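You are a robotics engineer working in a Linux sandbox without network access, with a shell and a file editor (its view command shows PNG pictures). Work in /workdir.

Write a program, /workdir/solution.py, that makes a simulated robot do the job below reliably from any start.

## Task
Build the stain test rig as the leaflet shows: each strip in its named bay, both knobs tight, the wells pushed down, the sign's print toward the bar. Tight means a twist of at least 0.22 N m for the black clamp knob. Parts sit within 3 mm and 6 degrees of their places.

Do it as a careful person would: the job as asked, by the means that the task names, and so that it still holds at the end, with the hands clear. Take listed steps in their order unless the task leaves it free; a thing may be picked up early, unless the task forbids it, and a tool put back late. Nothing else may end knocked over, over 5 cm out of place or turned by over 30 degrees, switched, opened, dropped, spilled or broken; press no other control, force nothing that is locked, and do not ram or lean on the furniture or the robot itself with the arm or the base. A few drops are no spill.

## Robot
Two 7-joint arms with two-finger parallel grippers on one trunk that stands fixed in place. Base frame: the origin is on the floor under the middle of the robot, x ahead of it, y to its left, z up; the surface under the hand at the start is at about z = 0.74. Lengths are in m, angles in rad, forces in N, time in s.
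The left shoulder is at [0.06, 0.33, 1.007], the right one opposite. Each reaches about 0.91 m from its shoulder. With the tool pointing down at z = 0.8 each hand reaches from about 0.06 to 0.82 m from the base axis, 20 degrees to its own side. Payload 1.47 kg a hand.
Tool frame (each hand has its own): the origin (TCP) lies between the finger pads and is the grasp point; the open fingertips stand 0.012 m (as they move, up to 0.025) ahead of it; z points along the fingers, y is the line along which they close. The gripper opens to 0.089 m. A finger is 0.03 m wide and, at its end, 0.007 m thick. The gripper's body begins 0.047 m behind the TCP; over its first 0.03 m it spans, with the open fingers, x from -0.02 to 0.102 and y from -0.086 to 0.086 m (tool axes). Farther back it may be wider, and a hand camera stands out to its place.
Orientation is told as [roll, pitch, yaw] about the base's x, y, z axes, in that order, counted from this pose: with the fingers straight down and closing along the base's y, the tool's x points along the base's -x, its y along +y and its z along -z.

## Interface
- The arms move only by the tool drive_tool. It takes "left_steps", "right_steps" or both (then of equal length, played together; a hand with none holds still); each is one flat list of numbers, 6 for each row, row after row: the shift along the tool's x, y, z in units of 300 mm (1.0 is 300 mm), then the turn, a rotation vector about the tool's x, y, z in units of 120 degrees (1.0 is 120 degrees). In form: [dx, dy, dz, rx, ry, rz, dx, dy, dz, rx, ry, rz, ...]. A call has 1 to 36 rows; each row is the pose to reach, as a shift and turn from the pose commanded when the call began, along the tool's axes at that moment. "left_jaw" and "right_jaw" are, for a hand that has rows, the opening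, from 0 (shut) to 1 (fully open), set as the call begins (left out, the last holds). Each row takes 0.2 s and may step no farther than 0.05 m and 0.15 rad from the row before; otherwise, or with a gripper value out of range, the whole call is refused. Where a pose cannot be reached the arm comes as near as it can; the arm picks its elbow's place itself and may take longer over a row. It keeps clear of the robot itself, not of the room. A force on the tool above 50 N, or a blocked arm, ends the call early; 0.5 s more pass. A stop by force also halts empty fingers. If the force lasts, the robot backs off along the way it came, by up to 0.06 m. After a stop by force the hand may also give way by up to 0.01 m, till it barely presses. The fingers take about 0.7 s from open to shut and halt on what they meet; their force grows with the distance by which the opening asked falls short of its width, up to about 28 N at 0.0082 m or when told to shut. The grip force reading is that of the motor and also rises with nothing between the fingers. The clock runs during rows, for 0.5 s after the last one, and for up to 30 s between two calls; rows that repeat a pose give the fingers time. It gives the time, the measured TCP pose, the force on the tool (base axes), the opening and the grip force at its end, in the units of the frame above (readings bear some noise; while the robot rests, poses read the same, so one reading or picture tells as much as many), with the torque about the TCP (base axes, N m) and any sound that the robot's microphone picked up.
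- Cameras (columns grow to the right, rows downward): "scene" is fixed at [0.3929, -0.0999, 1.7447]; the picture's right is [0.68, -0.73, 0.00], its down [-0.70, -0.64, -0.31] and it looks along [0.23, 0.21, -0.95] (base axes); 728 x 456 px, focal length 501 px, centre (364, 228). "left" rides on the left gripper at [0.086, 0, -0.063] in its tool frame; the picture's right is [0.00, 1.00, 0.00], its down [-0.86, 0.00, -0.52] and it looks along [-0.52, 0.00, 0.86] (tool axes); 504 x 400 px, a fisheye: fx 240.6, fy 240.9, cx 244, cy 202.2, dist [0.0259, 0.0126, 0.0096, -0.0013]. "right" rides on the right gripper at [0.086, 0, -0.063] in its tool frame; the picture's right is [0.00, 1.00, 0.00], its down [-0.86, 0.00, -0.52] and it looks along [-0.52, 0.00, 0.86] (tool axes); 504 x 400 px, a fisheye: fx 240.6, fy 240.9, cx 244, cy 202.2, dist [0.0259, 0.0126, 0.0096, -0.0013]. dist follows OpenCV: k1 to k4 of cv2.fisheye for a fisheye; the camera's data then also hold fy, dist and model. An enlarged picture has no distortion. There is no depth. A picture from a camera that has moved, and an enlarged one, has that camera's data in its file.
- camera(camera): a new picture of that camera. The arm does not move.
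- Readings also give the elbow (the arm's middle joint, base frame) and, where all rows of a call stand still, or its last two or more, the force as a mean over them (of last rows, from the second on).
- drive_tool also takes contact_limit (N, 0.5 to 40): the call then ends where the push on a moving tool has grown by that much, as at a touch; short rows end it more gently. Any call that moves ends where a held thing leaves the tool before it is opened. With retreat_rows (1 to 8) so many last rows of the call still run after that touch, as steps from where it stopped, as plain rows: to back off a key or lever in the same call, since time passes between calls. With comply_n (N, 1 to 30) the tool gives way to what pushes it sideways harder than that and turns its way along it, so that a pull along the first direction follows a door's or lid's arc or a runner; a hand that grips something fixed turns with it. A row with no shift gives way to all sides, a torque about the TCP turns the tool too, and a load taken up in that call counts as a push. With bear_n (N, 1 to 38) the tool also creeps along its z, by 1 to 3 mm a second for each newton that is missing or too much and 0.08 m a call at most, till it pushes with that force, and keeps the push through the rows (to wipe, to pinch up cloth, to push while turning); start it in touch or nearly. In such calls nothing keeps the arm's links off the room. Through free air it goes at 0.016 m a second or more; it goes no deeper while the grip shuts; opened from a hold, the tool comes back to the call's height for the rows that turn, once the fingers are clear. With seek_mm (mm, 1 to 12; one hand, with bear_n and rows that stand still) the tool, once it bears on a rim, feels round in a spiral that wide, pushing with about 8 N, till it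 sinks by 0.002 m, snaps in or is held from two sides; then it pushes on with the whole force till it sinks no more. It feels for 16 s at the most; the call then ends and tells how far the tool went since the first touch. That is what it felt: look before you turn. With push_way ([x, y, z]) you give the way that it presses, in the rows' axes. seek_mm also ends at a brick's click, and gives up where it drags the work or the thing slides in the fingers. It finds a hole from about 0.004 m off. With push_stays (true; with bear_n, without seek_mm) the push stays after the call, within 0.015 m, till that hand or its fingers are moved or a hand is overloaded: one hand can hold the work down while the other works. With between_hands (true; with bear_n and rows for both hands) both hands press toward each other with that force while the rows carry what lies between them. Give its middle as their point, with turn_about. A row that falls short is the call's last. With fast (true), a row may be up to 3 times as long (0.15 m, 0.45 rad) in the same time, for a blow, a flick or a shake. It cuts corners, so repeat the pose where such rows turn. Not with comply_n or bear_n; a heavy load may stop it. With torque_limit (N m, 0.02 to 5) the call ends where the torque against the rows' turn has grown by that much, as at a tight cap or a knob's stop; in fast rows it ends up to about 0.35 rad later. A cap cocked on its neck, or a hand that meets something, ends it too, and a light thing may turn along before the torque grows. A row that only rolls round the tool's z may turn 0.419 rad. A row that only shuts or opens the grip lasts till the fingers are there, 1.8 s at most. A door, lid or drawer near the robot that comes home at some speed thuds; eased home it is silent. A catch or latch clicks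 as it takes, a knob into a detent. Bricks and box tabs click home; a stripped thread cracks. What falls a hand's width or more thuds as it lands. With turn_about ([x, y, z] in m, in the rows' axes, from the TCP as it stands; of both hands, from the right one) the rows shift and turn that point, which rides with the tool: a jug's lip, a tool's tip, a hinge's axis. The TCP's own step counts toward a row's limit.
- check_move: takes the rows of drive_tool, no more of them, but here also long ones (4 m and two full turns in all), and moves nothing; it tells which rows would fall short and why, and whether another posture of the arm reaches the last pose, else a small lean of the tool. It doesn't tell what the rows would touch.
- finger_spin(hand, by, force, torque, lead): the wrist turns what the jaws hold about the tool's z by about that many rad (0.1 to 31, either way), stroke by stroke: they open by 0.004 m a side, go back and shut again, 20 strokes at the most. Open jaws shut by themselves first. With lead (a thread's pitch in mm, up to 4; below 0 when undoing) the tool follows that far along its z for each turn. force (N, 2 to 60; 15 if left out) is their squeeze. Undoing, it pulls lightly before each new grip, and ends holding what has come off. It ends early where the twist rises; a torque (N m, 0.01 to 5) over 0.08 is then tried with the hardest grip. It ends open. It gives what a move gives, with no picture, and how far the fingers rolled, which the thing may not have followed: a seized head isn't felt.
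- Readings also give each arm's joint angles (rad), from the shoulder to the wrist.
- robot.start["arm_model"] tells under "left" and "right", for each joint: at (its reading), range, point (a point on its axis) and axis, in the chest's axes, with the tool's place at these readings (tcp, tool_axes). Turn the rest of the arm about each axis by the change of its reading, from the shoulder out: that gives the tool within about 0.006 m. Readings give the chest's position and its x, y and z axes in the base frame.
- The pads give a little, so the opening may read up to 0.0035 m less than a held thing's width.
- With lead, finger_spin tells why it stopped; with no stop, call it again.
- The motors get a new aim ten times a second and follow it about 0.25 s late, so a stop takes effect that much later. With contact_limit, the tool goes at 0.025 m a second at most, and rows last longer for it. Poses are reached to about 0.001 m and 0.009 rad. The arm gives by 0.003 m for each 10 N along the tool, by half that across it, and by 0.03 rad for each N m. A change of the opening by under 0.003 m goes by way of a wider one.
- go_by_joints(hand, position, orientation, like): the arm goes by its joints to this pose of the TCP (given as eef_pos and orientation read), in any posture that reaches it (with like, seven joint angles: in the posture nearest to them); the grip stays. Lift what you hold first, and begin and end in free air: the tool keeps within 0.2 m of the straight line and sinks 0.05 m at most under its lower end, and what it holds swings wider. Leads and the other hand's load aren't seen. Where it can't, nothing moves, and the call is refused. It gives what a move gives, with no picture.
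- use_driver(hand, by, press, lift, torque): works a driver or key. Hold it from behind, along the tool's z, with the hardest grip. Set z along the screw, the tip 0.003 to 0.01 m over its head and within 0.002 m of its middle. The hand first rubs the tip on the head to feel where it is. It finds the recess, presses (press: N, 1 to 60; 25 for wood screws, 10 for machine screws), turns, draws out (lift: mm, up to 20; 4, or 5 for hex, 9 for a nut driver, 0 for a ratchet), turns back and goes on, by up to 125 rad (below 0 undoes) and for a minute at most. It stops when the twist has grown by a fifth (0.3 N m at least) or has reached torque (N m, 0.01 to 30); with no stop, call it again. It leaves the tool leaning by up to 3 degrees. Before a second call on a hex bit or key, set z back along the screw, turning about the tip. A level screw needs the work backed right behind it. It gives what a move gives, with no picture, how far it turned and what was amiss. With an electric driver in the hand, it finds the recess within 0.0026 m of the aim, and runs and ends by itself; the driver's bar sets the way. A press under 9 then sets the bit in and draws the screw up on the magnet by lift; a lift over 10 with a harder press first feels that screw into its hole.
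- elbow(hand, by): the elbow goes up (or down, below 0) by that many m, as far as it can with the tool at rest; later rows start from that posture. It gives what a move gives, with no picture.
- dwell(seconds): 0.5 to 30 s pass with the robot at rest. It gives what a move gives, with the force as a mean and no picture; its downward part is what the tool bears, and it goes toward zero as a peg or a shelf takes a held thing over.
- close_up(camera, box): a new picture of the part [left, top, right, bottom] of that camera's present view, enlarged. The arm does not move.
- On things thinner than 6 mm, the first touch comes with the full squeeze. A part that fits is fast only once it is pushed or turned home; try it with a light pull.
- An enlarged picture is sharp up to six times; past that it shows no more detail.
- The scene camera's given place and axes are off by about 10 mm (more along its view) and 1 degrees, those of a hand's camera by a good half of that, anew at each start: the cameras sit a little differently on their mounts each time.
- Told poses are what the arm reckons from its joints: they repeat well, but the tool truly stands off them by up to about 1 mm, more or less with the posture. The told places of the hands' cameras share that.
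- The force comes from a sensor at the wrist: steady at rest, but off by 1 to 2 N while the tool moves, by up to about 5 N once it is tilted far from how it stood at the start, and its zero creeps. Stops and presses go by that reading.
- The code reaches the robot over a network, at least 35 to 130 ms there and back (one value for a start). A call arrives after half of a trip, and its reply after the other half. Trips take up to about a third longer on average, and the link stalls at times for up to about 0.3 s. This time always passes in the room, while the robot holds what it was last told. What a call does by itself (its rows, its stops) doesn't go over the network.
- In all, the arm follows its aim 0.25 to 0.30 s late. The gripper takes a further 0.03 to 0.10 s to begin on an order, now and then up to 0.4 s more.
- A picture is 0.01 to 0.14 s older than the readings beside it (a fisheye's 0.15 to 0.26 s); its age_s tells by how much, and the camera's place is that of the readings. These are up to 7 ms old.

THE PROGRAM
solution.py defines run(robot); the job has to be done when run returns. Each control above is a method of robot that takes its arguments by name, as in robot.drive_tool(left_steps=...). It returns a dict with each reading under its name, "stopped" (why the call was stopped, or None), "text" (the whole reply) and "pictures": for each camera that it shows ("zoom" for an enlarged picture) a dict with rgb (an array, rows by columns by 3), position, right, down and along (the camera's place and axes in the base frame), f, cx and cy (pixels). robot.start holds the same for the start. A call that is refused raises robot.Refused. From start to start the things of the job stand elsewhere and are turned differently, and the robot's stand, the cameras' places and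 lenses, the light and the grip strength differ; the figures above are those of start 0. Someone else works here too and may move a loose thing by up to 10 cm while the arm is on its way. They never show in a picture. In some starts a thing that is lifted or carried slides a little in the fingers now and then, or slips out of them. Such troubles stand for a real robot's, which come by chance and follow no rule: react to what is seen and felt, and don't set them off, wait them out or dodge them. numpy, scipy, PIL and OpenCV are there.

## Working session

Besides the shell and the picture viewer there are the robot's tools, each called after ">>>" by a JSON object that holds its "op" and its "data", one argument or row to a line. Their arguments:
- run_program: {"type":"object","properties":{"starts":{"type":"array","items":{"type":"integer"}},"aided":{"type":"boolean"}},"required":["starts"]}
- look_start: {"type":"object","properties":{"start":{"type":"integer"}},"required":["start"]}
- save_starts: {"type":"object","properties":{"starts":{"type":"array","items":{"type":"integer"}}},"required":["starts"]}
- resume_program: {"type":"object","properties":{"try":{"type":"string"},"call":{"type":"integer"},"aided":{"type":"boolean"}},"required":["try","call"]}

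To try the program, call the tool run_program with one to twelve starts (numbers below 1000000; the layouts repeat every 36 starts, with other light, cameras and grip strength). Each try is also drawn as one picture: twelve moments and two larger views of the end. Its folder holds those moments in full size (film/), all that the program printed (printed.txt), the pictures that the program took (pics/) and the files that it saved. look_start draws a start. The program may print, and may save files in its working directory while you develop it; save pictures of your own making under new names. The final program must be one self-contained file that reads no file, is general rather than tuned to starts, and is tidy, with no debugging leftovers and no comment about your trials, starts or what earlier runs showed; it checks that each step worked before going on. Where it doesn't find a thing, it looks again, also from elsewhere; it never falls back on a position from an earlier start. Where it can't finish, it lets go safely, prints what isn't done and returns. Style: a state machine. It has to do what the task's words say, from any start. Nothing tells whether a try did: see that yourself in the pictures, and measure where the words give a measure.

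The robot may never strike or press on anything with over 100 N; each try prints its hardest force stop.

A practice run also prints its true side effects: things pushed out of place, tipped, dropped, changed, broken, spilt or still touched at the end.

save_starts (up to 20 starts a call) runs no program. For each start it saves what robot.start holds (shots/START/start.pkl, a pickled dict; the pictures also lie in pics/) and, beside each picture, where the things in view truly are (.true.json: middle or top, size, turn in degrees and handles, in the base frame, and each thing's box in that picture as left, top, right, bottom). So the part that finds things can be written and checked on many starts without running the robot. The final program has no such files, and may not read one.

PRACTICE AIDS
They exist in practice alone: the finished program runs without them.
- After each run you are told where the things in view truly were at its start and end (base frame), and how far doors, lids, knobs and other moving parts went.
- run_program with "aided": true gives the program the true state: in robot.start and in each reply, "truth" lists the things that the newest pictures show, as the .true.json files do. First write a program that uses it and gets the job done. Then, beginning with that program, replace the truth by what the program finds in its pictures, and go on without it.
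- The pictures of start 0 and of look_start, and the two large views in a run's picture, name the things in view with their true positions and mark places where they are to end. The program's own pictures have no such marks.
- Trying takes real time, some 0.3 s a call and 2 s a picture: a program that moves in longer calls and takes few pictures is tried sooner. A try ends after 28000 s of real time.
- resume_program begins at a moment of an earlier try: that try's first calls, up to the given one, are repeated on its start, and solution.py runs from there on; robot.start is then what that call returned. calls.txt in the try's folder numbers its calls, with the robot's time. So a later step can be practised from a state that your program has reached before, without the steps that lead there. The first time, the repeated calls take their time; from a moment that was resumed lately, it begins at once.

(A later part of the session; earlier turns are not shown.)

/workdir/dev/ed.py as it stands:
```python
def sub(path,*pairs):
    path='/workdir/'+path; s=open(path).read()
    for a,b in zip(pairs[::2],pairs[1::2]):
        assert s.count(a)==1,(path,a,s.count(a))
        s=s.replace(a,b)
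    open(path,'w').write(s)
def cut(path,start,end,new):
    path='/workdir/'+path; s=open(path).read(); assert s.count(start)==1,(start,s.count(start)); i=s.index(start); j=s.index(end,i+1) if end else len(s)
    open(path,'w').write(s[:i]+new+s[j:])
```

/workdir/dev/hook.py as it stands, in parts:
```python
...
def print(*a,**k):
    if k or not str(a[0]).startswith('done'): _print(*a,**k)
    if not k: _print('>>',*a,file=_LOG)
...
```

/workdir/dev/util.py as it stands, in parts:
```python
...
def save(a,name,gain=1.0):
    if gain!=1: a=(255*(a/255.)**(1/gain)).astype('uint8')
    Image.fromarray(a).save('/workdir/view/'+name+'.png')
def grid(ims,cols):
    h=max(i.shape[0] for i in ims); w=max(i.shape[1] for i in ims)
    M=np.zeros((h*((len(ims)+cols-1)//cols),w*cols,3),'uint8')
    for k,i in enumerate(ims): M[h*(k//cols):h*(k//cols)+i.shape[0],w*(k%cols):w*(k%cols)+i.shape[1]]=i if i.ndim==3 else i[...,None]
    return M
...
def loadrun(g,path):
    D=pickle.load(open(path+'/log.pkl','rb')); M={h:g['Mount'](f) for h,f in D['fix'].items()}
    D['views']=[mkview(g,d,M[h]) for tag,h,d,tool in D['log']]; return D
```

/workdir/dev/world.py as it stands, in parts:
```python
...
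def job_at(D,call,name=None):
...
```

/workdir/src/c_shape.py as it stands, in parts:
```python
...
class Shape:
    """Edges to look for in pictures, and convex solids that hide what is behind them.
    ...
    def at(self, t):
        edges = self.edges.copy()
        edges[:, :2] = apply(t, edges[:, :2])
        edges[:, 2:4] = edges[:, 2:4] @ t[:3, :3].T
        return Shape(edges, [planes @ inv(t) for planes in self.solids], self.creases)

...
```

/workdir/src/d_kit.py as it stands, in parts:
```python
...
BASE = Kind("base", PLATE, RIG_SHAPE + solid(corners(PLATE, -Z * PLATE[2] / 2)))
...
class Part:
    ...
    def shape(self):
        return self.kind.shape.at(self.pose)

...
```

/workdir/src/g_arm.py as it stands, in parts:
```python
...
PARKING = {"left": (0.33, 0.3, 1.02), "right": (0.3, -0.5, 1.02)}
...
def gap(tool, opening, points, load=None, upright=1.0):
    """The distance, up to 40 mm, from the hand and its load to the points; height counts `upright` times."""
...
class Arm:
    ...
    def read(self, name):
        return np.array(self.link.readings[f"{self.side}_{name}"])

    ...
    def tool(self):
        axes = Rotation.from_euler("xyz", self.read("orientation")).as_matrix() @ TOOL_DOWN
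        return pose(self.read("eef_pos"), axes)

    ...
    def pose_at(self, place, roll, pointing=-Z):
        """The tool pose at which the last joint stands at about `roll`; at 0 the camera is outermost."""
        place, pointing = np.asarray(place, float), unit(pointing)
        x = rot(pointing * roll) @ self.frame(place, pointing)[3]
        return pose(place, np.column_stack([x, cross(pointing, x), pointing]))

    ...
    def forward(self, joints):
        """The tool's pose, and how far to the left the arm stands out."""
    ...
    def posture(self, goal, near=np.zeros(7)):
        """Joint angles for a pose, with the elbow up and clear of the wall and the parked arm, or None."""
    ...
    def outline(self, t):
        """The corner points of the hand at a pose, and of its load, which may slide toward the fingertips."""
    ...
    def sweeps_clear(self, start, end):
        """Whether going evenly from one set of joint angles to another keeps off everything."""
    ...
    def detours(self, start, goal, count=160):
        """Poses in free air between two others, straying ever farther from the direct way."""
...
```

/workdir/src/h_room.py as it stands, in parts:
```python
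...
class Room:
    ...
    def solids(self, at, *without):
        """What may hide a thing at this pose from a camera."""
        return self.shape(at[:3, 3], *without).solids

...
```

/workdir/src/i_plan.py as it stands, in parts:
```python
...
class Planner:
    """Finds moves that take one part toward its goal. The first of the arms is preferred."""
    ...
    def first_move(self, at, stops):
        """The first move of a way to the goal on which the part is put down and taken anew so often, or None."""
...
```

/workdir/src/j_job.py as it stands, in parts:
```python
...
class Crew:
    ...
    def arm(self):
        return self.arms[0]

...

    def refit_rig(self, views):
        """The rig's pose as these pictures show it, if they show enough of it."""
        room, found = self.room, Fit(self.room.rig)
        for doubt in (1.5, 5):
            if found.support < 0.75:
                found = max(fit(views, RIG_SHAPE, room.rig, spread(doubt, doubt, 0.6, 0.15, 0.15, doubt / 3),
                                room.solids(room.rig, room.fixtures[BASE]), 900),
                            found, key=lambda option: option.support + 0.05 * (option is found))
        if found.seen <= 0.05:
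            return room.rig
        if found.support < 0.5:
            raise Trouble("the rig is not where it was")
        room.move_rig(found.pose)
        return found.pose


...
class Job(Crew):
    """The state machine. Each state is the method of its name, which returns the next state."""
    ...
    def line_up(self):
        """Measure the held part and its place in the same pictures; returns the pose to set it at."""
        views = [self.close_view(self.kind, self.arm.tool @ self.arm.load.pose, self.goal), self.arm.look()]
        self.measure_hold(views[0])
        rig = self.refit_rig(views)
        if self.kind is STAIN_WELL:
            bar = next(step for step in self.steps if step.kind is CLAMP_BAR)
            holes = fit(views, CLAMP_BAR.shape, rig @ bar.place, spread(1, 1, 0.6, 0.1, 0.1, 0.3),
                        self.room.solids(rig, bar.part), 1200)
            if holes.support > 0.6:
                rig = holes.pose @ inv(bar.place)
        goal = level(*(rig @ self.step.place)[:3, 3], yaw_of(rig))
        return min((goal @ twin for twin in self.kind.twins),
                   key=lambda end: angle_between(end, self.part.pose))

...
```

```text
clamp bar on the studs, carry: the rig is not where it was
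clamp bar on the studs, carry: the rig is not where it was
clamp bar on the studs, carry: the rig is not where it was
clamp bar on the studs, carry: the rig is not where it was
clamp bar on the studs, carry: the rig is not where it was
clamp bar on the studs, carry: the rig is not where it was
clamp bar on the studs, carry: the rig is not where it was
clamp bar on the studs, carry: the rig is not where it was
clamp bar on the studs, carry: the rig is not where it was
clamp bar on the studs, carry: the rig is not where it was
clamp bar on the studs, carry: the rig is not where it was
clamp bar on the studs, carry: the rig is not where it was
clamp bar on the studs, carry: the rig is not where it was
clamp bar on the studs, carry: the rig is not where it was
clamp bar on the studs, carry: the rig is not where it was
clamp bar on the studs, carry: the rig is not where it was
clamp bar on the studs, carry: the rig is not where it was
clamp bar on the studs, carry: the rig is not where it was
Not done: clamp bar on the studs; knob 1 tight; knob 2 tight; well down on the plastic strip; well down on the pine strip; well down on the composite strip; sign in its slot, print toward the bar

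start 38: the program ran to its end; ended at 1692 s after 1160 calls; force stops 0; side effects: none; picture: runs/026_start38/film.png
truly, at the start (base frame, m): test rig base middle [0.518, -0.086, 0.773], turned -92.0 degrees; plastic test strip middle [0.467, 0.177, 0.752], turned 139.0 degrees; pine test strip middle [0.609, 0.345, 0.752], turned -76.0 degrees; composite test strip middle [0.644, 0.172, 0.752], turned -94.0 degrees; red clamp bar middle [0.74, -0.121, 0.757], turned -85.0 degrees; white stain well middle [0.751, -0.388, 0.758], turned -113.0 degrees; white stain well middle [0.697, -0.435, 0.758], turned 95.0 degrees; white stain well middle [0.513, -0.38, 0.758], turned -48.0 degrees; yellow test sign middle [0.776, 0.182, 0.782], turned -69.0 degrees; black clamp knob middle [0.584, -0.475, 0.751], turned -138.0 degrees; black clamp knob middle [0.616, -0.311, 0.751], turned 32.0 degrees; pine card stand middle [0.775, 0.182, 0.752], turned -69.0 degrees; pine bar rest middle [0.74, -0.121, 0.746], turned -85.0 degrees; east letter tile middle [0.543, -0.58, 0.75], turned -170.0 degrees
truly, at the end (base frame, m): test rig base middle [0.518, -0.086, 0.773], turned -92.0 degrees; plastic test strip middle [0.515, -0.01, 0.767], turned 89.0 degrees; pine test strip middle [0.513, -0.085, 0.767], turned -92.0 degrees; composite test strip middle [0.511, -0.161, 0.767], turned -91.0 degrees; red clamp bar middle [0.368, -0.086, 0.745], turned 90.0 degrees; white stain well middle [0.751, -0.388, 0.758], turned -113.0 degrees; white stain well middle [0.697, -0.435, 0.758], turned 95.0 degrees; white stain well middle [0.513, -0.38, 0.758], turned -48.0 degrees; yellow test sign middle [0.776, 0.182, 0.782], turned -69.0 degrees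; black clamp knob middle [0.584, -0.475, 0.751], turned -138.0 degrees; black clamp knob middle [0.616, -0.311, 0.751], turned 32.0 degrees; east letter tile middle [0.543, -0.58, 0.75], turned -170.0 degrees; orange compass point middle [0.55, -0.66, 0.75], turned 86.0 degrees; south letter tile middle [0.633, -0.58, 0.75], turned 5.0 degrees; cream compass point middle [0.556, -0.74, 0.75], turned -82.0 degrees
composite strip in its bay, seat: the rig is not where it was
clamp bar on the studs, carry: the rig is not where it was
clamp bar on the studs, carry: the rig is not where it was
clamp bar on the studs, carry: the rig is not where it was
clamp bar on the studs, carry: the rig is not where it was
clamp bar on the studs, carry: the rig is not where it was
clamp bar on the studs, carry: the rig is not where it was
clamp bar on the studs, carry: the rig is not where it was
clamp bar on the studs, carry: the rig is not where it was
clamp bar on the studs, carry: the rig is not where it was
clamp bar on the studs, carry: the rig is not where it was
clamp bar on the studs, carry: the rig is not where it was
clamp bar on the studs, carry: the rig is not where it was
clamp bar on the studs, carry: the rig is not where it was
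clamp bar on the studs, carry: the rig is not where it was
clamp bar on the studs, carry: the rig is not where it was
clamp bar on the studs, carry: the rig is not where it was
clamp bar on the studs, carry: the rig is not where it was
clamp bar on the studs, carry: the rig is not where it was
clamp bar on the studs, carry: the rig is not where it was
clamp bar on the studs, carry: the rig is not where it was
clamp bar on the studs, carry: the rig is not where it was
clamp bar on the studs, carry: the rig is not where it was
clamp bar on the studs, carry: the rig is not where it was
clamp bar on the studs, carry: the rig is not where it was
Not done: clamp bar on the studs; knob 1 tight; knob 2 tight; well down on the plastic strip; well down on the pine strip; well down on the composite strip; sign in its slot, print toward the bar

start 47: the program ran to its end; ended at 1275 s after 880 calls; force stops 0; side effects: none; picture: runs/026_start47/film.png
truly, at the start (base frame, m): test rig base middle [0.52, 0.023, 0.773], turned 2.0 degrees; plastic test strip middle [0.502, 0.205, 0.752], turned -124.0 degrees; pine test strip middle [0.592, 0.452, 0.752], turned 60.0 degrees; composite test strip middle [0.732, 0.335, 0.752], turned -176.0 degrees; red clamp bar middle [0.74, 0.03, 0.757], turned -90.0 degrees; white stain well middle [0.772, -0.307, 0.758], turned 63.0 degrees; white stain well middle [0.611, -0.135, 0.758], turned -104.0 degrees; white stain well middle [0.521, -0.168, 0.758], turned -121.0 degrees; yellow test sign middle [0.635, 0.284, 0.782], turned -100.0 degrees; black clamp knob middle [0.642, -0.195, 0.751], turned 105.0 degrees; black clamp knob middle [0.615, -0.372, 0.751], turned -123.0 degrees; pine card stand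 middle [0.634, 0.285, 0.752], turned -100.0 degrees
truly, at the end (base frame, m): test rig base middle [0.52, 0.023, 0.773], turned 2.0 degrees; plastic test strip middle [0.445, 0.016, 0.767], turned -178.0 degrees; pine test strip middle [0.521, 0.018, 0.767], turned 2.0 degrees; composite test strip middle [0.596, 0.021, 0.767], turned -178.0 degrees; red clamp bar middle [0.36, 0.138, 0.745], turned 1.0 degrees; white stain well middle [0.772, -0.307, 0.758], turned 63.0 degrees; white stain well middle [0.611, -0.135, 0.758], turned -104.0 degrees; white stain well middle [0.521, -0.168, 0.758], turned -121.0 degrees; yellow test sign middle [0.635, 0.284, 0.782], turned -100.0 degrees; black clamp knob middle [0.642, -0.195, 0.751], turned 105.0 degrees; black clamp knob middle [0.615, -0.372, 0.751], turned -123.0 degrees; east letter tile middle [0.543, -0.48, 0.75], turned -170.0 degrees; orange compass point middle [0.55, -0.56, 0.75], turned 86.0 degrees; cream compass point middle [0.556, -0.64, 0.75], turned -82.0 degrees; pine card stand middle [0.634, 0.285, 0.752], turned -100.0 degrees; south letter tile middle [0.633, -0.48, 0.75], turned 5.0 degrees
composite strip in its bay, seat: the rig is not where it was
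composite strip in its bay, seat: the rig is not where it was
clamp bar on the studs, carry: the clamp bar does not sit in the fingers as it did
clamp bar on the studs, recover: stopped (left hand): the held thing left the tool; the commanded pose is now the measured one
clamp bar on the studs, carry: the rig is not where it was
clamp bar on the studs, grasp: the fingers met something on their way down
clamp bar on the studs, grasp: the fingers met something on their way down
clamp bar on the studs, grasp: the fingers met something on their way down
clamp bar on the studs, grasp: the fingers met something on their way down
clamp bar on the studs, grasp: the fingers met something on their way down
clamp bar on the studs, grasp: the fingers met something on their way down
clamp bar on the studs, grasp: the fingers met something on their way down
clamp bar on the studs, grasp: the fingers met something on their way down
clamp bar on the studs, grasp: the fingers met something on their way down
clamp bar on the studs, grasp: the fingers met something on their way down
clamp bar on the studs, grasp: the fingers met something on their way down
clamp bar on the studs, grasp: the fingers met something on their way down
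clamp bar on the studs, grasp: the fingers met something on their way down
clamp bar on the studs, grasp: the fingers met something on their way down
clamp bar on the studs, grasp: the fingers met something on their way down
clamp bar on the studs, grasp: the fingers met something on their way down
clamp bar on the studs, grasp: the fingers met something on their way down
clamp bar on the studs, grasp: the fingers met something on their way down
clamp bar on the studs, grasp: the fingers met something on their way down
clamp bar on the studs, grasp: the fingers met something on their way down
clamp bar on the studs, grasp: the fingers met something on their way down
Not done: clamp bar on the studs; knob 1 tight; knob 2 tight; well down on the plastic strip; well down on the pine strip; well down on the composite strip; sign in its slot, print toward the bar

start 48: the program ran to its end; ended at 1723 s after 1179 calls; force stops 0; side effects: none; picture: runs/026_start48/film.png
truly, at the start (base frame, m): test rig base middle [0.607, 0.002, 0.773], turned -87.0 degrees; plastic test strip middle [0.447, 0.056, 0.752], turned 164.0 degrees; pine test strip middle [0.473, 0.318, 0.752], turned -10.0 degrees; composite test strip middle [0.634, 0.338, 0.752], turned 171.0 degrees; red clamp bar middle [0.746, 0.03, 0.757], turned -87.0 degrees; white stain well middle [0.633, -0.292, 0.758], turned 7.0 degrees; white stain well middle [0.391, -0.371, 0.758], turned -122.0 degrees; white stain well middle [0.578, -0.232, 0.758], turned 102.0 degrees; yellow test sign middle [0.76, 0.306, 0.782], turned -113.0 degrees; black clamp knob middle [0.464, -0.229, 0.751], turned -87.0 degrees; black clamp knob middle [0.737, -0.244, 0.751], turned -124.0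 degrees; east letter tile middle [0.543, -0.48, 0.75], turned -170.0 degrees; pine card stand middle [0.759, 0.307, 0.752], turned -113.0 degrees; pine bar rest middle [0.746, 0.03, 0.746], turned -87.0 degrees
truly, at the end (base frame, m): test rig base middle [0.607, 0.002, 0.773], turned -87.0 degrees; plastic test strip middle [0.598, 0.078, 0.767], turned -88.0 degrees; pine test strip middle [0.602, 0.002, 0.767], turned -87.0 degrees; composite test strip middle [0.605, -0.074, 0.767], turned 93.0 degrees; red clamp bar middle [0.457, 0.004, 0.745], turned -90.0 degrees; white stain well middle [0.633, -0.292, 0.758], turned 7.0 degrees; white stain well middle [0.391, -0.371, 0.758], turned -122.0 degrees; white stain well middle [0.578, -0.232, 0.758], turned 102.0 degrees; yellow test sign middle [0.76, 0.306, 0.782], turned -113.0 degrees; black clamp knob middle [0.464, -0.229, 0.751], turned -87.0 degrees; black clamp knob middle [0.737, -0.244, 0.751], turned -124.0 degrees; east letter tile middle [0.543, -0.48, 0.75], turned -170.0 degrees; orange compass point middle [0.551, -0.56, 0.75], turned 86.0 degrees; cream compass point middle [0.556, -0.639, 0.75], turned -82.0 degrees; south letter tile middle [0.633, -0.48, 0.75], turned 5.0 degrees
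composite strip in its bay, seat: the rig is not where it was
composite strip in its bay, seat: the rig is not where it was
clamp bar on the studs, carry: stopped (left hand): the held thing left the tool; the commanded pose is now the measured one
clamp bar on the studs, carry: the rig is not where it was
clamp bar on the studs, carry: the rig is not where it was
clamp bar on the studs, carry: the rig is not where it was
clamp bar on the studs, carry: the rig is not where it was
clamp bar on the studs, carry: the rig is not where it was
clamp bar on the studs, carry: the rig is not where it was
clamp bar on the studs, carry: the rig is not where it was
clamp bar on the studs, carry: the rig is not where it was
clamp bar on the studs, carry: the rig is not where it was
clamp bar on the studs, carry: the rig is not where it was
clamp bar on the studs, carry: the rig is not where it was
clamp bar on the studs, carry: the rig is not where it was
clamp bar on the studs, grasp: the fingers met something on their way down
clamp bar on the studs, carry: the rig is not where it was
clamp bar on the studs, carry: the rig is not where it was
clamp bar on the studs, carry: the rig is not where it was
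clamp bar on the studs, carry: the rig is not where it was
clamp bar on the studs, carry: the rig is not where it was
clamp bar on the studs, carry: the rig is not where it was
clamp bar on the studs, carry: the rig is not where it was
clamp bar on the studs, carry: the rig is not where it was
clamp bar on the studs, carry: the rig is not where it was
clamp bar on the studs, carry: the rig is not where it was
Not done: clamp bar on the studs; knob 1 tight; knob 2 tight; well down on the plastic strip; well down on the pine strip; well down on the composite strip; sign in its slot, print toward the bar

start 49: the program ran to its end; ended at 1435 s after 972 calls; force stops 0; side effects: none; picture: runs/026_start49/film.png
truly, at the start (base frame, m): test rig base middle [0.604, 0.014, 0.773], turned -92.0 degrees; plastic test strip middle [0.455, 0.221, 0.752], turned -139.0 degrees; pine test strip middle [0.615, 0.512, 0.752], turned -113.0 degrees; composite test strip middle [0.555, 0.344, 0.752], turned -140.0 degrees; red clamp bar middle [0.747, 0.018, 0.757], turned -85.0 degrees; white stain well middle [0.531, -0.193, 0.758], turned 98.0 degrees; white stain well middle [0.716, -0.349, 0.758], turned -41.0 degrees; white stain well middle [0.691, -0.244, 0.758], turned 62.0 degrees; yellow test sign middle [0.71, 0.271, 0.782], turned -66.0 degrees; black clamp knob middle [0.38, -0.213, 0.751], turned 179.0 degrees; black clamp knob middle [0.629, -0.251, 0.751], turned -114.0 degrees; pine card stand middle [0.709, 0.27, 0.752], turned -66.0 degrees; east letter tile middle [0.543, -0.48, 0.75], turned -170.0 degrees
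truly, at the end (base frame, m): test rig base middle [0.604, 0.014, 0.773], turned -92.0 degrees; plastic test strip middle [0.601, 0.09, 0.767], turned -91.0 degrees; pine test strip middle [0.6, 0.014, 0.767], turned -92.0 degrees; composite test strip middle [0.596, -0.062, 0.767], turned -92.0 degrees; red clamp bar middle [0.452, 0.013, 0.745], turned -90.0 degrees; white stain well middle [0.531, -0.193, 0.758], turned 98.0 degrees; white stain well middle [0.716, -0.349, 0.758], turned -41.0 degrees; white stain well middle [0.691, -0.244, 0.758], turned 62.0 degrees; yellow test sign middle [0.71, 0.271, 0.782], turned -66.0 degrees; black clamp knob middle [0.38, -0.213, 0.751], turned 179.0 degrees; black clamp knob middle [0.629, -0.251, 0.751], turned -114.0 degrees; east letter tile middle [0.543, -0.48, 0.75], turned -170.0 degrees; orange compass point middle [0.551, -0.56, 0.75], turned 86.0 degrees; cream compass point middle [0.556, -0.639, 0.75], turned -82.0 degrees; south letter tile middle [0.633, -0.48, 0.75], turned 5.0 degrees
plastic strip in its bay, grasp: the fingers closed to 0 mm
clamp bar on the studs, carry: stopped (left hand): the held thing left the tool; the commanded pose is now the measured one
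clamp bar on the studs, carry: stopped (left hand): the held thing left the tool; the commanded pose is now the measured one
clamp bar on the studs, carry: stopped (right hand): the held thing left the tool; the commanded pose is now the measured one
clamp bar on the studs, grasp: stopped in row 9 (right hand): the held thing left the tool; the commanded pose is now the measured one
clamp bar on the studs, carry: the rig is not where it was
clamp bar on the studs, carry: the rig is not where it was
clamp bar on the studs, carry: the rig is not where it was
clamp bar on the studs, carry: the rig is not where it was
clamp bar on the studs, recover: stopped (right hand): the held thing left the tool; the commanded pose is now the measured one
clamp bar on the studs, carry: the rig is not where it was
clamp bar on the studs, carry: the rig is not where it was
clamp bar on the studs, recover: stopped (right hand): the held thing left the tool; the commanded pose is now the measured one
clamp bar on the studs, carry: the rig is not where it was
clamp bar on the studs, carry: the rig is not where it was
clamp bar on the studs, carry: stopped in row 4 (right hand): the held thing left the tool; the commanded pose is now the measured one
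clamp bar on the studs, carry: the rig is not where it was
clamp bar on the studs, carry: the rig is not where it was
clamp bar on the studs, carry: the rig is not where it was
clamp bar on the studs, carry: the rig is not where it was
clamp bar on the studs, carry: the rig is not where it was
clamp bar on the studs, carry: the rig is not where it was
clamp bar on the studs, recover: stopped in row 5 (right hand): the held thing left the tool; the commanded pose is now the measured one
clamp bar on the studs, carry: the rig is not where it was
Not done: clamp bar on the studs; knob 1 tight; knob 2 tight; well down on the plastic strip; well down on the pine strip; well down on the composite strip; sign in its slot, print toward the bar

start 50: the program ran to its end; ended at 1493 s after 983 calls; force stops 0; side effects: none; picture: runs/026_start50/film.png
truly, at the start (base frame, m): test rig base middle [0.476, -0.084, 0.773], turned 151.0 degrees; plastic test strip middle [0.629, 0.156, 0.752], turned -10.0 degrees; pine test strip middle [0.697, 0.4, 0.752], turned -21.0 degrees; composite test strip middle [0.492, 0.192, 0.752], turned 156.0 degrees; red clamp bar middle [0.753, -0.182, 0.757], turned -91.0 degrees; white stain well middle [0.602, -0.293, 0.758], turned 149.0 degrees; white stain well middle [0.552, -0.418, 0.758], turned -29.0 degrees; white stain well middle [0.686, -0.372, 0.758], turned 168.0 degrees; yellow test sign middle [0.748, 0.136, 0.782], turned -114.0 degrees; black clamp knob middle [0.503, -0.275, 0.751], turned -1.0 degrees; black clamp knob middle [0.442, -0.393, 0.751], turned -2.0 degrees; east letter tile middle [0.543, -0.58, 0.75], turned -170.0 degrees
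truly, at the end (base frame, m): test rig base middle [0.476, -0.084, 0.773], turned 151.0 degrees; plastic test strip middle [0.545, -0.117, 0.767], turned -29.0 degrees; pine test strip middle [0.478, -0.08, 0.767], turned -29.0 degrees; composite test strip middle [0.412, -0.044, 0.767], turned -29.0 degrees; red clamp bar middle [0.505, -0.032, 0.776], turned -29.0 degrees; white stain well middle [0.602, -0.293, 0.758], turned 149.0 degrees; white stain well middle [0.552, -0.418, 0.758], turned -29.0 degrees; white stain well middle [0.686, -0.372, 0.758], turned 168.0 degrees; yellow test sign middle [0.748, 0.136, 0.782], turned -114.0 degrees; black clamp knob middle [0.503, -0.275, 0.751], turned -1.0 degrees; black clamp knob middle [0.442, -0.393, 0.751], turned -2.0 degrees; east letter tile middle [0.543, -0.58, 0.75], turned -170.0 degrees; orange compass point middle [0.551, -0.66, 0.75], turned 86.0 degrees; south letter tile middle [0.633, -0.58, 0.75], turned 5.0 degrees; cream compass point middle [0.556, -0.739, 0.75], turned -82.0 degrees
clamp bar on the studs, carry: the rig is not where it was
clamp bar on the studs, carry: the rig is not where it was
clamp bar on the studs, grasp: stopped in row 8 (right hand): the held thing left the tool; the commanded pose is now the measured one
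clamp bar on the studs, carry: the rig is not where it was
clamp bar on the studs, carry: the rig is not where it was
clamp bar on the studs, carry: the rig is not where it was
clamp bar on the studs, recover: stopped (right hand): the held thing left the tool; the commanded pose is now the measured one
clamp bar on the studs, carry: the rig is not where it was
clamp bar on the studs, carry: the rig is not where it was
clamp bar on the studs, carry: the rig is not where it was
clamp bar on the studs, carry: the rig is not where it was
clamp bar on the studs, carry: the rig is not where it was
clamp bar on the studs, carry: the rig is not where it was
clamp bar on the studs, carry: the rig is not where it was
clamp bar on the studs, carry: the rig is not where it was
clamp bar on the studs, carry: the rig is not where it was
clamp bar on the studs, carry: the rig is not where it was
clamp bar on the studs, carry: the rig is not where it was
clamp bar on the studs, carry: the rig is not where it was
clamp bar on the studs, carry: the rig is not where it was
clamp bar on the studs, recover: stopped in row 16 (right hand): the held thing left the tool; the commanded pose is now the measured one
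clamp bar on the studs, carry: the rig is not where it was
clamp bar on the studs, carry: stopped (right hand): the held thing left the tool; the commanded pose is now the measured one
clamp bar on the studs, choose: no grip on the clamp bar is within reach
Not done: clamp bar on the studs; knob 1 tight; knob 2 tight; well down on the plastic strip; well down on the pine strip; well down on the composite strip; sign in its slot, print toward the bar

start 51: the program ran to its end; ended at 1491 s after 991 calls; force stops 0; side effects: none; picture: runs/026_start51/film.png
truly, at the start (base frame, m): test rig base middle [0.512, -0.129, 0.773], turned -180.0 degrees; plastic test strip middle [0.49, 0.097, 0.752], turned 27.0 degrees; pine test strip middle [0.64, 0.337, 0.752], turned -51.0 degrees; composite test strip middle [0.355, 0.07, 0.752], turned -45.0 degrees; red clamp bar middle [0.738, -0.094, 0.757], turned -94.0 degrees; white stain well middle [0.712, -0.289, 0.758], turned -89.0 degrees; white stain well middle [0.868, -0.389, 0.758], turned -179.0 degrees; white stain well middle [0.549, -0.329, 0.758], turned 89.0 degrees; yellow test sign middle [0.761, 0.202, 0.782], turned -102.0 degrees; black clamp knob middle [0.502, -0.269, 0.751], turned -113.0 degrees; black clamp knob middle [0.66, -0.404, 0.751], turned 72.0 degrees; east letter tile middle [0.543, -0.58, 0.75], turned -170.0 degrees; orange compass point middle [0.551, -0.66, 0.75], turned 86.0 degrees; cream compass point middle [0.556, -0.739, 0.75], turned -82.0 degrees; pine card stand middle [0.76, 0.203, 0.752], turned -102.0 degrees; south letter tile middle [0.633, -0.58, 0.75], turned 5.0 degrees
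truly, at the end (base frame, m): 
clamp bar on the studs, carry: stopped in row 2 (right hand): the held thing left the tool; the commanded pose is now the measured one
clamp bar on the studs, carry: the rig is not where it was
clamp bar on the studs, recover: stopped (right hand): the held thing left the tool; the commanded pose is now the measured one
clamp bar on the studs, grasp: the fingers closed to 0 mm
clamp bar on the studs, carry: the rig is not where it was
clamp bar on the studs, carry: the rig is not where it was
clamp bar on the studs, recover: stopped in row 1 (right hand): the held thing left the tool; the commanded pose is now the measured one
clamp bar on the studs, carry: the rig is not where it was
clamp bar on the studs, carry: stopped (right hand): the held thing left the tool; the commanded pose is now the measured one
clamp bar on the studs, carry: the rig is not where it was
clamp bar on the studs, carry: the rig is not where it was
clamp bar on the studs, carry: the rig is not where it was
clamp bar on the studs, carry: the rig is not where it was
clamp bar on the studs, carry: the rig is not where it was
clamp bar on the studs, carry: the rig is not where it was
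clamp bar on the studs, carry: the rig is not where it was
clamp bar on the studs, carry: the rig is not where it was
clamp bar on the studs, carry: the rig is not where it was
clamp bar on the studs, carry: the rig is not where it was
clamp bar on the studs, carry: the rig is not where it was
clamp bar on the studs, carry: the rig is not where it was
clamp bar on the studs, carry: the rig is not where it was
clamp bar on the studs, carry: the rig is not where it was
clamp bar on the studs, carry: the rig is not where it was
Not done: clamp bar on the studs; knob 1 tight; knob 2 tight; well down on the plastic strip; well down on the pine strip; well down on the composite strip; sign in its slot, print toward the bar

start 52: the program ran to its end; ended at 18 s after 3 calls; force stops 0; side effects: none; picture: runs/026_start52/film.png
truly, at the start (base frame, m): test rig base middle [0.45, 0.094, 0.773], turned -16.0 degrees; plastic test strip middle [0.57, 0.397, 0.752], turned -86.0 degrees; pine test strip middle [0.607, 0.301, 0.752], turned 8.0 degrees; composite test strip middle [0.367, 0.361, 0.752], turned 65.0 degrees; red clamp bar middle [0.7, 0.112, 0.757], turned -84.0 degrees; white stain well middle [0.616, -0.093, 0.758], turned 74.0 degrees; white stain well middle [0.678, -0.234, 0.758], turned 80.0 degrees; white stain well middle [0.421, -0.262, 0.758], turned 81.0 degrees; yellow test sign middle [0.715, 0.41, 0.782], turned -67.0 degrees; black clamp knob middle [0.519, -0.112, 0.751], turned 135.0 degrees; black clamp knob middle [0.665, -0.288, 0.751], turned 94.0 degrees; east letter tile middle [0.543, -0.38, 0.75], turned -170.0 degrees; south letter tile middle [0.633, -0.38, 0.75], turned 5.0 degrees; orange compass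 point middle [0.551, -0.46, 0.75], turned 86.0 degrees; cream compass point middle [0.676, -0.46, 0.75], turned 95.0 degrees; cream compass point middle [0.556, -0.539, 0.75], turned -82.0 degrees
truly, at the end (base frame, m): test rig base middle [0.45, 0.094, 0.773], turned -16.0 degrees; plastic test strip middle [0.57, 0.397, 0.752], turned -86.0 degrees; pine test strip middle [0.607, 0.301, 0.752], turned 8.0 degrees; composite test strip middle [0.367, 0.361, 0.752], turned 65.0 degrees; red clamp bar middle [0.7, 0.112, 0.757], turned -84.0 degrees; white stain well middle [0.616, -0.093, 0.758], turned 74.0 degrees; white stain well middle [0.678, -0.234, 0.758], turned 80.0 degrees; white stain well middle [0.421, -0.262, 0.758], turned 81.0 degrees; yellow test sign middle [0.715, 0.41, 0.782], turned -67.0 degrees; black clamp knob middle [0.519, -0.112, 0.751], turned 135.0 degrees; black clamp knob middle [0.665, -0.288, 0.751], turned 94.0 degrees; east letter tile middle [0.543, -0.38, 0.75], turned -170.0 degrees; south letter tile middle [0.633, -0.38, 0.75], turned 5.0 degrees; orange compass point middle [0.551, -0.46, 0.75], turned 86.0 degrees; cream compass point middle [0.676, -0.46, 0.75], turned 95.0 degrees; cream compass point middle [0.556, -0.539, 0.75], turned -82.0 degrees
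plastic strip in its bay, survey: the right arm has no clear way to [ 0.3  -0.5   1.02]
plastic strip in its bay, survey: the right arm has no clear way to [ 0.3  -0.5   1.02]
plastic strip in its bay, survey: the right arm has no clear way to [ 0.3  -0.5   1.02]
plastic strip in its bay, survey: the right arm has no clear way to [ 0.3  -0.5   1.02]
plastic strip in its bay, survey: the right arm has no clear way to [ 0.3  -0.5   1.02]
plastic strip in its bay, survey: the right arm has no clear way to [ 0.3  -0.5   1.02]
plastic strip in its bay, survey: the right arm has no clear way to [ 0.3  -0.5   1.02]
plastic strip in its bay, survey: the right arm has no clear way to [ 0.3  -0.5   1.02]
plastic strip in its bay, survey: the right arm has no clear way to [ 0.3  -0.5   1.02]
plastic strip in its bay, survey: the right arm has no clear way to [ 0.3  -0.5   1.02]
plastic strip in its bay, survey: the right arm has no clear way to [ 0.3  -0.5   1.02]
plastic strip in its bay, survey: the right arm has no clear way to [ 0.3  -0.5   1.02]
plastic strip in its bay, survey: the right arm has no clear way to [ 0.3  -0.5   1.02]
plastic strip in its bay, survey: the right arm has no clear way to [ 0.3  -0.5   1.02]
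plastic strip in its bay, survey: the right arm has no clear way to [ 0.3  -0.5   1.02]
plastic strip in its bay, survey: the right arm has no clear way to [ 0.3  -0.5   1.02]
plastic strip in its bay, survey: the right arm has no clear way to [ 0.3  -0.5   1.02]
plastic strip in its bay, survey: the right arm has no clear way to [ 0.3  -0.5   1.02]
plastic strip in its bay, survey: the right arm has no clear way to [ 0.3  -0.5   1.02]
plastic strip in its bay, survey: the right arm has no clear way to [ 0.3  -0.5   1.02]
plastic strip in its bay, survey: the right arm has no clear way to [ 0.3  -0.5   1.02]
plastic strip in its bay, survey: the right arm has no clear way to [ 0.3  -0.5   1.02]
plastic strip in its bay, survey: the right arm has no clear way to [ 0.3  -0.5   1.02]
plastic strip in its bay, survey: the right arm has no clear way to [ 0.3  -0.5   1.02]
while clearing the hands: the right arm has no clear way to [ 0.3  -0.5   1.02]
Not done: plastic strip in its bay; pine strip in its bay; composite strip in its bay; clamp bar on the studs; knob 1 tight; knob 2 tight; well down on the plastic strip; well down on the pine strip; well down on the composite strip; sign in its slot, print toward the bar

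start 53: the program ran to its end; ended at 1107 s after 763 calls; force stops 0; side effects: none; picture: runs/026_start53/film.png
truly, at the start (base frame, m): test rig base middle [0.513, 0.105, 0.773], turned -128.0 degrees; plastic test strip middle [0.598, 0.389, 0.752], turned 167.0 degrees; pine test strip middle [0.853, 0.361, 0.752], turned 62.0 degrees; composite test strip middle [0.5, 0.404, 0.752], turned 165.0 degrees; red clamp bar middle [0.74, 0.078, 0.757], turned -88.0 degrees; white stain well middle [0.73, -0.145, 0.758], turned 157.0 degrees; white stain well middle [0.533, -0.212, 0.758], turned 114.0 degrees; white stain well middle [0.739, -0.253, 0.758], turned 120.0 degrees; yellow test sign middle [0.707, 0.357, 0.782], turned -93.0 degrees; black clamp knob middle [0.554, -0.15, 0.751], turned 94.0 degrees; black clamp knob middle [0.626, -0.206, 0.751], turned 171.0 degrees; pine card stand middle [0.706, 0.357, 0.752], turned -93.0 degrees
truly, at the end (base frame, m): test rig base middle [0.513, 0.105, 0.773], turned -128.0 degrees; plastic test strip middle [0.556, 0.169, 0.767], turned 52.0 degrees; pine test strip middle [0.509, 0.109, 0.767], turned -128.0 degrees; composite test strip middle [0.463, 0.049, 0.767], turned 52.0 degrees; red clamp bar middle [0.428, 0.172, 0.745], turned -127.0 degrees; white stain well middle [0.73, -0.145, 0.758], turned 157.0 degrees; white stain well middle [0.533, -0.212, 0.758], turned 114.0 degrees; white stain well middle [0.739, -0.253, 0.758], turned 120.0 degrees; yellow test sign middle [0.707, 0.357, 0.782], turned -93.0 degrees; black clamp knob middle [0.554, -0.15, 0.751], turned 94.0 degrees; black clamp knob middle [0.626, -0.206, 0.751], turned 171.0 degrees; cream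 compass point middle [0.556, -0.539, 0.75], turned -82.0 degrees; orange compass point middle [0.551, -0.46, 0.75], turned 86.0 degrees; east letter tile middle [0.543, -0.38, 0.75], turned -170.0 degrees; south letter tile middle [0.633, -0.38, 0.75], turned 5.0 degrees
plastic strip in its bay, carry: stopped (left hand): the held thing left the tool; the commanded pose is now the measured one
clamp bar on the studs, carry: the rig is not where it was
clamp bar on the studs, seat: the rig is not where it was
clamp bar on the studs, carry: the rig is not where it was
clamp bar on the studs, carry: the rig is not where it was
clamp bar on the studs, seat: the rig is not where it was
clamp bar on the studs, carry: the rig is not where it was
clamp bar on the studs, carry: the rig is not where it was
clamp bar on the studs, carry: the rig is not where it was
clamp bar on the studs, carry: the rig is not where it was
clamp bar on the studs, carry: the rig is not where it was
clamp bar on the studs, seat: the rig is not where it was
clamp bar on the studs, recover: stopped (left hand): the held thing left the tool; the commanded pose is now the measured one
clamp bar on the studs, carry: the rig is not where it was
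clamp bar on the studs, carry: the rig is not where it was
clamp bar on the studs, carry: stopped (left hand): the held thing left the tool; the commanded pose is now the measured one
clamp bar on the studs, choose: no grip on the clamp bar is within reach
clamp bar on the studs, choose: no grip on the clamp bar is within reach
Not done: clamp bar on the studs; knob 1 tight; knob 2 tight; well down on the plastic strip; well down on the pine strip; well down on the composite strip; sign in its slot, print toward the bar
```

```bash
cd /workdir; cat dev/world.py dev/util.py; grep -n -B6 -m1 "rig is not" runs/026_start37/trace.txt | cut -c1-200; head -8 runs/026_start52/trace.txt; cat runs/026_start52/calls.txt | cut -c1-250
```

```text
from util import *
import types,time
g=load_src('abcdefghij'); globals().update({k:v for k,v in g.items() if k not in('grid','__name__','__builtins__')})
K={k.name:k for k in [*NEEDED,BASE,LEAFLET,BAR_REST,SIGN_STAND]}
def job_at(D,call,name=None):
    j=Job(types.SimpleNamespace(start=D['start']))
    S=[s for s in D['states'] if s[1]<=call]
    while name and S[-1][0]!=name: S.pop()
    d=S[-1][3]; room=j.room
    room.wall_y=d['wall']; room.fixtures={K[n]:Part(K[n],p) for n,p in d['fixtures']}
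    room.parts=[Part(K[n],*p) for n,*p in d['parts']]
    m=[s[3]['maps'] for s in S if s[3]['maps'] is not None][-1]
    room.table,room.bare,room.clutter=np.unpackbits(m)[:3*room.bare.size].reshape(3,*room.bare.shape).astype(bool)
    j.arms.sort(key=lambda a:a.side!=d['side'])
    j.step=j.steps[d['step']]; j.part=None if d['part'] is None else room.parts[d['part']]
    return j
def P(t): return '%s%d/%d'%(t[:3,3].round(3),yaw_of(t)/DEG,tilt_of(t)/DEG)
import sys,json,pickle,glob,os
sys.path.insert(0,'/workdir/dev')
import numpy as np, cv2
from PIL import Image
np.set_printoptions(precision=4,suppress=True,linewidth=170)
def load_src(names):
    g={}
    exec(''.join(open(f).read() for n in names for f in sorted(glob.glob(f'/workdir/src/{n}_*.py'))),g)
    return g
def pic(path):
    d=json.load(open(path.replace('.png','.json'))); d['rgb']=np.asarray(Image.open(path).convert('RGB')); return d
def ortho(v,T,xr,yr,res,z=0.0):
    """x to the right, y up, in frame T"""
    xs=np.arange(xr[0],xr[1],res); ys=np.arange(yr[1],yr[0],-res)
    G=np.stack(list(np.meshgrid(xs,ys))+[np.full((len(ys),len(xs)),z)],-1)
    uv=v.project(G@T[:3,:3].T+T[:3,3]).astype(np.float32)
    return cv2.remap(v.rgb,uv[...,0],uv[...,1],cv2.INTER_CUBIC)
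def save(a,name,gain=1.0):
    if gain!=1: a=(255*(a/255.)**(1/gain)).astype('uint8')
    Image.fromarray(a).save('/workdir/view/'+name+'.png')
def grid(ims,cols):
    h=max(i.shape[0] for i in ims); w=max(i.shape[1] for i in ims)
    M=np.zeros((h*((len(ims)+cols-1)//cols),w*cols,3),'uint8')
    for k,i in enumerate(ims): M[h*(k//cols):h*(k//cols)+i.shape[0],w*(k%cols):w*(k%cols)+i.shape[1]]=i if i.ndim==3 else i[...,None]
    return M
def overlay(g,v,shape,T,sc=1,gain=1.3,col=(0,255,0),im=None,n=500,solids=()):
    if im is None: im=cv2.resize((255*(v.rgb/255.)**(1/gain)).astype('uint8'),None,fx=sc,fy=sc,interpolation=cv2.INTER_CUBIC)
    P=g['apply'](T,shape.outline(g['apply'](g['inv'](T),v.eye),n)[0])
    P=P[v.shows(P,shape.at(T).solids+list(solids))]
    for p in v.project(P):
        x,y=((p+.5)*sc).astype(int); im[y,x]=col
    return im
def mkview(g,d,mount):
    v=g['View'].__new__(g['View']); v.__dict__.update({k:x for k,x in d.items() if k not in('tint','clear')}); v.mount=mount; v.likenesses={}
    if v.rgb.ndim<3: v.rgb=cv2.imdecode(v.rgb,cv2.IMREAD_UNCHANGED)
    return v
def loadlog(g,path):
    D=pickle.load(open(path+'/log.pkl','rb')); M={h:g['Mount'](f) for h,f in D['fix'].items()}
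    return [(tag,h,mkview(g,d,M[h]),tool) for tag,h,d,tool in D['log']],D['truth']
def loadrun(g,path):
    D=pickle.load(open(path+'/log.pkl','rb')); M={h:g['Mount'](f) for h,f in D['fix'].items()}
    D['views']=[mkview(g,d,M[h]) for tag,h,d,tool in D['log']]; return D
87-CARRY call 156 view 46 left [0.7313 0.0607 0.8181] 0.046
88-    fit measure_hold clamp bar v [46] sup 0.98 seen 0.78 [-1.6 -0.4 -0.3] [ 0.   0.2 -0.1]
89-    fit measure_hold clamp bar v [46] sup 0.98 seen 0.78 [-1.6 -0.4 -0.3] [ 0.   0.2 -0.1]
90-    fit measure_hold clamp bar v [46] sup 0.98 seen 0.78 [-1.6 -0.4 -0.3] [ 0.   0.2 -0.1]
91-    fit refit_rig rig v [46, 47] sup 0.28 seen 0.55 [-0.4 -0.5 -0.2] [-0. -0.  0.]
92-    fit refit_rig rig v [46, 47] sup 0.28 seen 0.55 [-0.4 -0.5 -0.1] [-0. -0.  0.]
93:>> clamp bar on the studs, carry: the rig is not where it was
SURVEY call 0 view 0 left [0.4616 0.2419 1.0734] 0.0887
>> plastic strip in its bay, survey: the right arm has no clear way to [ 0.3  -0.5   1.02]
RECOVER call 0 view 0 left [0.4616 0.2419 1.0734] 0.0887
SURVEY call 0 view 0 left [0.4616 0.2419 1.0734] 0.0887
>> plastic strip in its bay, survey: the right arm has no clear way to [ 0.3  -0.5   1.02]
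RECOVER call 0 view 0 left [0.4616 0.2419 1.0734] 0.0887
SURVEY call 0 view 0 left [0.4616 0.2419 1.0734] 0.0887
>> plastic strip in its bay, survey: the right arm has no clear way to [ 0.3  -0.5   1.02]
1 15.4 s go_by_joints
2 16.7 s go_by_joints
3 17.7 s drive_tool
```

```bash
cd /workdir && cat > /tmp/e3.py <<'EOF'
import sys; sys.path.insert(0,'dev')
from ed import *
sub('src/j_job.py','''    def refit_rig(self, views):''','''    def screens(self, thing):
        """What may hide a thing from the camera, the hand's load included."""
        load = self.arm.load.shape.at(self.arm.tool) if self.arm.load else Shape()
        return self.room.solids(thing.pose, thing) + load.solids

    def refit_rig(self, views):''',
'room.solids(room.rig, room.fixtures[BASE]), 900)','self.screens(room.fixtures[BASE]), 900)',
'self.room.solids(rig, bar.part), 1200)','self.screens(bar.part), 1200)')
EOF
python /tmp/e3.py; cat > dev/p5.py <<'EOF'
from world import *
D=pickle.load(open('runs/026_start52/log.pkl','rb')); j=Job(types.SimpleNamespace(start=D['start'])); a=j.arms[1]
print(a.tool[:3,3],a.read('joint angles'),j.arms[0].tool[:3,3])
goal=a.pose_at(PARKING['right'],-1.2); q=a.read('joint angles'); e=a.posture(goal,q); print(e,a.sweeps_clear(q,e),j.room.cruise_z,a.outline(a.tool)[:,2].min())
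path=[a.forward(q+(e-q)*s) for s in np.linspace(0,1,9)]
for t,l in path: print(t[:3,3],l)
print(sum(a.posture(t,e) is not None for t in a.detours(a.tool,goal)))
print(a.limits)
EOF
python dev/p5.py; grep -n -A14 -m1 "fingers met" runs/026_start47/trace.txt | cut -c1-220;  grep -n -B12 -m1 "fingers met" runs/026_start47/trace.txt | cut -c1-220
```

```text
[ 0.5704 -0.2006  0.984 ] [-0.892  0.716  1.515  1.728 -0.726  1.415 -2.402] [0.4616 0.2419 1.0734]
[-0.616  -0.64    0.      2.4521 -0.      1.3295 -1.2   ] False 0.833 0.971498947368421
[ 0.5701 -0.2005  0.9838] -0.13181086586083868
[ 0.5434 -0.2423  0.9432] -0.12859837431994775
[ 0.5153 -0.2972  0.9239] -0.14557817094208886
[ 0.4839 -0.355   0.9242] -0.17609810750177846
[ 0.4484 -0.4074  0.9391] -0.18537876209777795
[ 0.4095 -0.4494  0.9617] -0.1645085425227585
[ 0.3695 -0.4785  0.9853] -0.1480336410048186
[ 0.3318 -0.4948  1.0054] -0.13705835289747986
[ 0.3001 -0.4998  1.02  ] -0.13081619295938485
146
[[-2.9043 -1.8746 -2.9043  0.0976 -2.9043 -1.5081 -2.8   ]
 [ 2.9043  1.9095  2.9043  3.0091  2.9043  2.9567  2.8   ]]
180:>> clamp bar on the studs, grasp: the fingers met something on their way down
181-RECOVER call 297 view 88 left [0.4538 0.1693 0.7705] 0.0616
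182-SEARCH call 297 view 88 left [0.4538 0.1693 0.7705] 0.0616
183-    fit refit_rig rig v [88, 89, 90] sup 0.69 seen 0.63 [-0.1 -0.1 -0.1] [-0.1  0.  -0. ]
184-    fit refit_rig rig v [88, 89, 90] sup 0.69 seen 0.63 [-0.1 -0.1 -0.1] [-0.1  0.  -0. ]
185-    fallen 0.96[0.361 0.137 0.745]0/0 0.90[0.361 0.137 0.745]-179/3 0.88[0.361 0.137 0.746]0/3
186-SEARCH call 308 view 91 left [0.4538 0.1695 0.9304] 0.0888
187-EXAMINE call 308 view 91 left [0.4538 0.1695 0.9304] 0.0888
188-    fit pin_down clamp bar v [91, 93, 95] sup 0.85 seen 1.00 [-0.  0.  0.] [ 0. -0.  0.]
189-    -> [0.361 0.138 0.745]0/0 sure
190-CHOOSE call 320 view 97 left [0.3604 0.1372 0.9044] 0.0888
191-    plan left  slants 0 0 open 55 cost 0.54 [0.361 0.138 0.745]0/0 [0.521 0.017 0.785]1/0 cpu 0.2
192-APPROACH call 320 view 97 left [0.3604 0.1372 0.9044] 0.0888
193-    fit approach clamp bar v [97] sup 0.90 seen 0.86 [ 0.5 -0.6  1.2] [ 0.  -0.  -0.1]
194-GRASP call 324 view 98 left [0.3602 0.1383 0.8415] 0.0548
168-    fit refit_rig rig v [78, 79, 80] sup 0.69 seen 0.64 [ 0.4  0.2 -0.1] [-0.1 -0.   0.1]
169-    fallen 0.98[0.454 0.17  0.744]0/0 0.98[0.454 0.17  0.744]-179/0 0.98[0.454 0.17  0.744]-179/0
170-SEARCH call 279 view 81 left [0.4533 0.1693 0.9298] 0.0888
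171-EXAMINE call 279 view 81 left [0.4533 0.1693 0.9298] 0.0888
172-    fit pin_down clamp bar v [81, 83, 85] sup 0.85 seen 1.00 [-0. -0.  0.] [ 0. -0.  0.]
173-    -> [0.454 0.17  0.745]0/0 sure
174-CHOOSE call 291 view 87 left [0.4537 0.1699 0.9045] 0.0888
175-    plan left  slants 0 0 open 62 cost -0.03 [0.454 0.17  0.745]0/0 [0.521 0.017 0.785]1/0 cpu 0.1
176-APPROACH call 291 view 87 left [0.4537 0.1699 0.9045] 0.0888
177-    fit approach clamp bar v [87] sup 0.97 seen 0.87 [ 0.3 -0.1  0.8] [ 0.  -0.2 -0. ]
178-GRASP call 295 view 88 left [0.4535 0.1704 0.8413] 0.0616
179-    call 297 drive_tool t 431.1 stopped in row 16 (left hand): the force on the tool changed by as muc   [0.4538, 0.1693, 0.7705] [-0.3, 0.6, 1.7] 0.0616
180:>> clamp bar on the studs, grasp: the fingers met something on their way down
```

```bash
cd /workdir && grep -B1 "fingers met" runs/026_start47/trace.txt | grep call | sed 's/stopped in.*muc//' | head -6; grep -B9 "fingers met" runs/026_start48/trace.txt | sed 's/stopped in.*muc//'|cut -c1-150; python - <<'EOF'
import sys; sys.path.insert(0,'dev')
from world import *
D=loadrun(g,'runs/026_start47'); V=D['views']
save(grid([cv2.resize(V[97].rgb,None,fx=.8,fy=.8),V[92].rgb],2),'a',1.3)
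j=job_at(D,320,'choose'); pl=Planner(j.arms,j.room,j.part,j.goal); m=pl.first_move(j.part.pose,0); t=m.start@m.hold; print(t, pl.gap(m.arm,t,m.opening))
EOF
```

```text
    call 297 drive_tool t 431.1    [0.4538, 0.1693, 0.7705] [-0.3, 0.6, 1.7] 0.0616
    call 326 drive_tool t 473.4    [0.361, 0.1378, 0.769] [0.6, 0.3, 0.9] 0.0548
    call 355 drive_tool t 515.2    [0.3612, 0.1378, 0.7691] [0.4, 0.3, 1.1] 0.0548
    call 384 drive_tool t 557.0    [0.3614, 0.1373, 0.7687] [0.5, 0.2, 1.2] 0.0548
    call 413 drive_tool t 598.5    [0.3615, 0.137, 0.7696] [0.4, -0.1, 0.4] 0.0548
    call 442 drive_tool t 640.9    [0.3616, 0.1378, 0.7692] [0.7, 0.1, 1.0] 0.0548
EXAMINE call 736 view 211 left [0.4558 0.004  0.93  ] 0.0887
    fit pin_down clamp bar v [211, 213, 215] sup 0.86 seen 1.00 [ 0. -0.  0.] [0. 0. 0.]
    -> [0.456 0.004 0.745]89/0 sure
CHOOSE call 748 view 217 left [0.4566 0.0045 0.9045] 0.0887
    plan left  slants 1 0 open 62 cost 0.03 [0.456 0.004 0.745]89/0 [0.602 0.002 0.785]92/0 cpu 0.1
APPROACH call 748 view 217 left [0.4566 0.0045 0.9045] 0.0887
    fit approach clamp bar v [217] sup 0.99 seen 0.86 [-0.4  0.2  0.7] [-0.1  0.1 -0. ]
GRASP call 752 view 218 left [0.4571 0.0045 0.8418] 0.0615
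    call 754 drive_tool t 1105.1    [0.4572, 0.0039, 0.7701] [-0.4, -0.3, 0.5] 0.0621
>> clamp bar on the studs, grasp: the fingers met something on their way down
[[ 0.9999  0.0113  0.0001  0.3606]
 [ 0.0113 -0.9999 -0.0072  0.1379]
 [-0.      0.0072 -1.      0.7664]
 [ 0.      0.      0.      1.    ]] 0.005423602415320048
```

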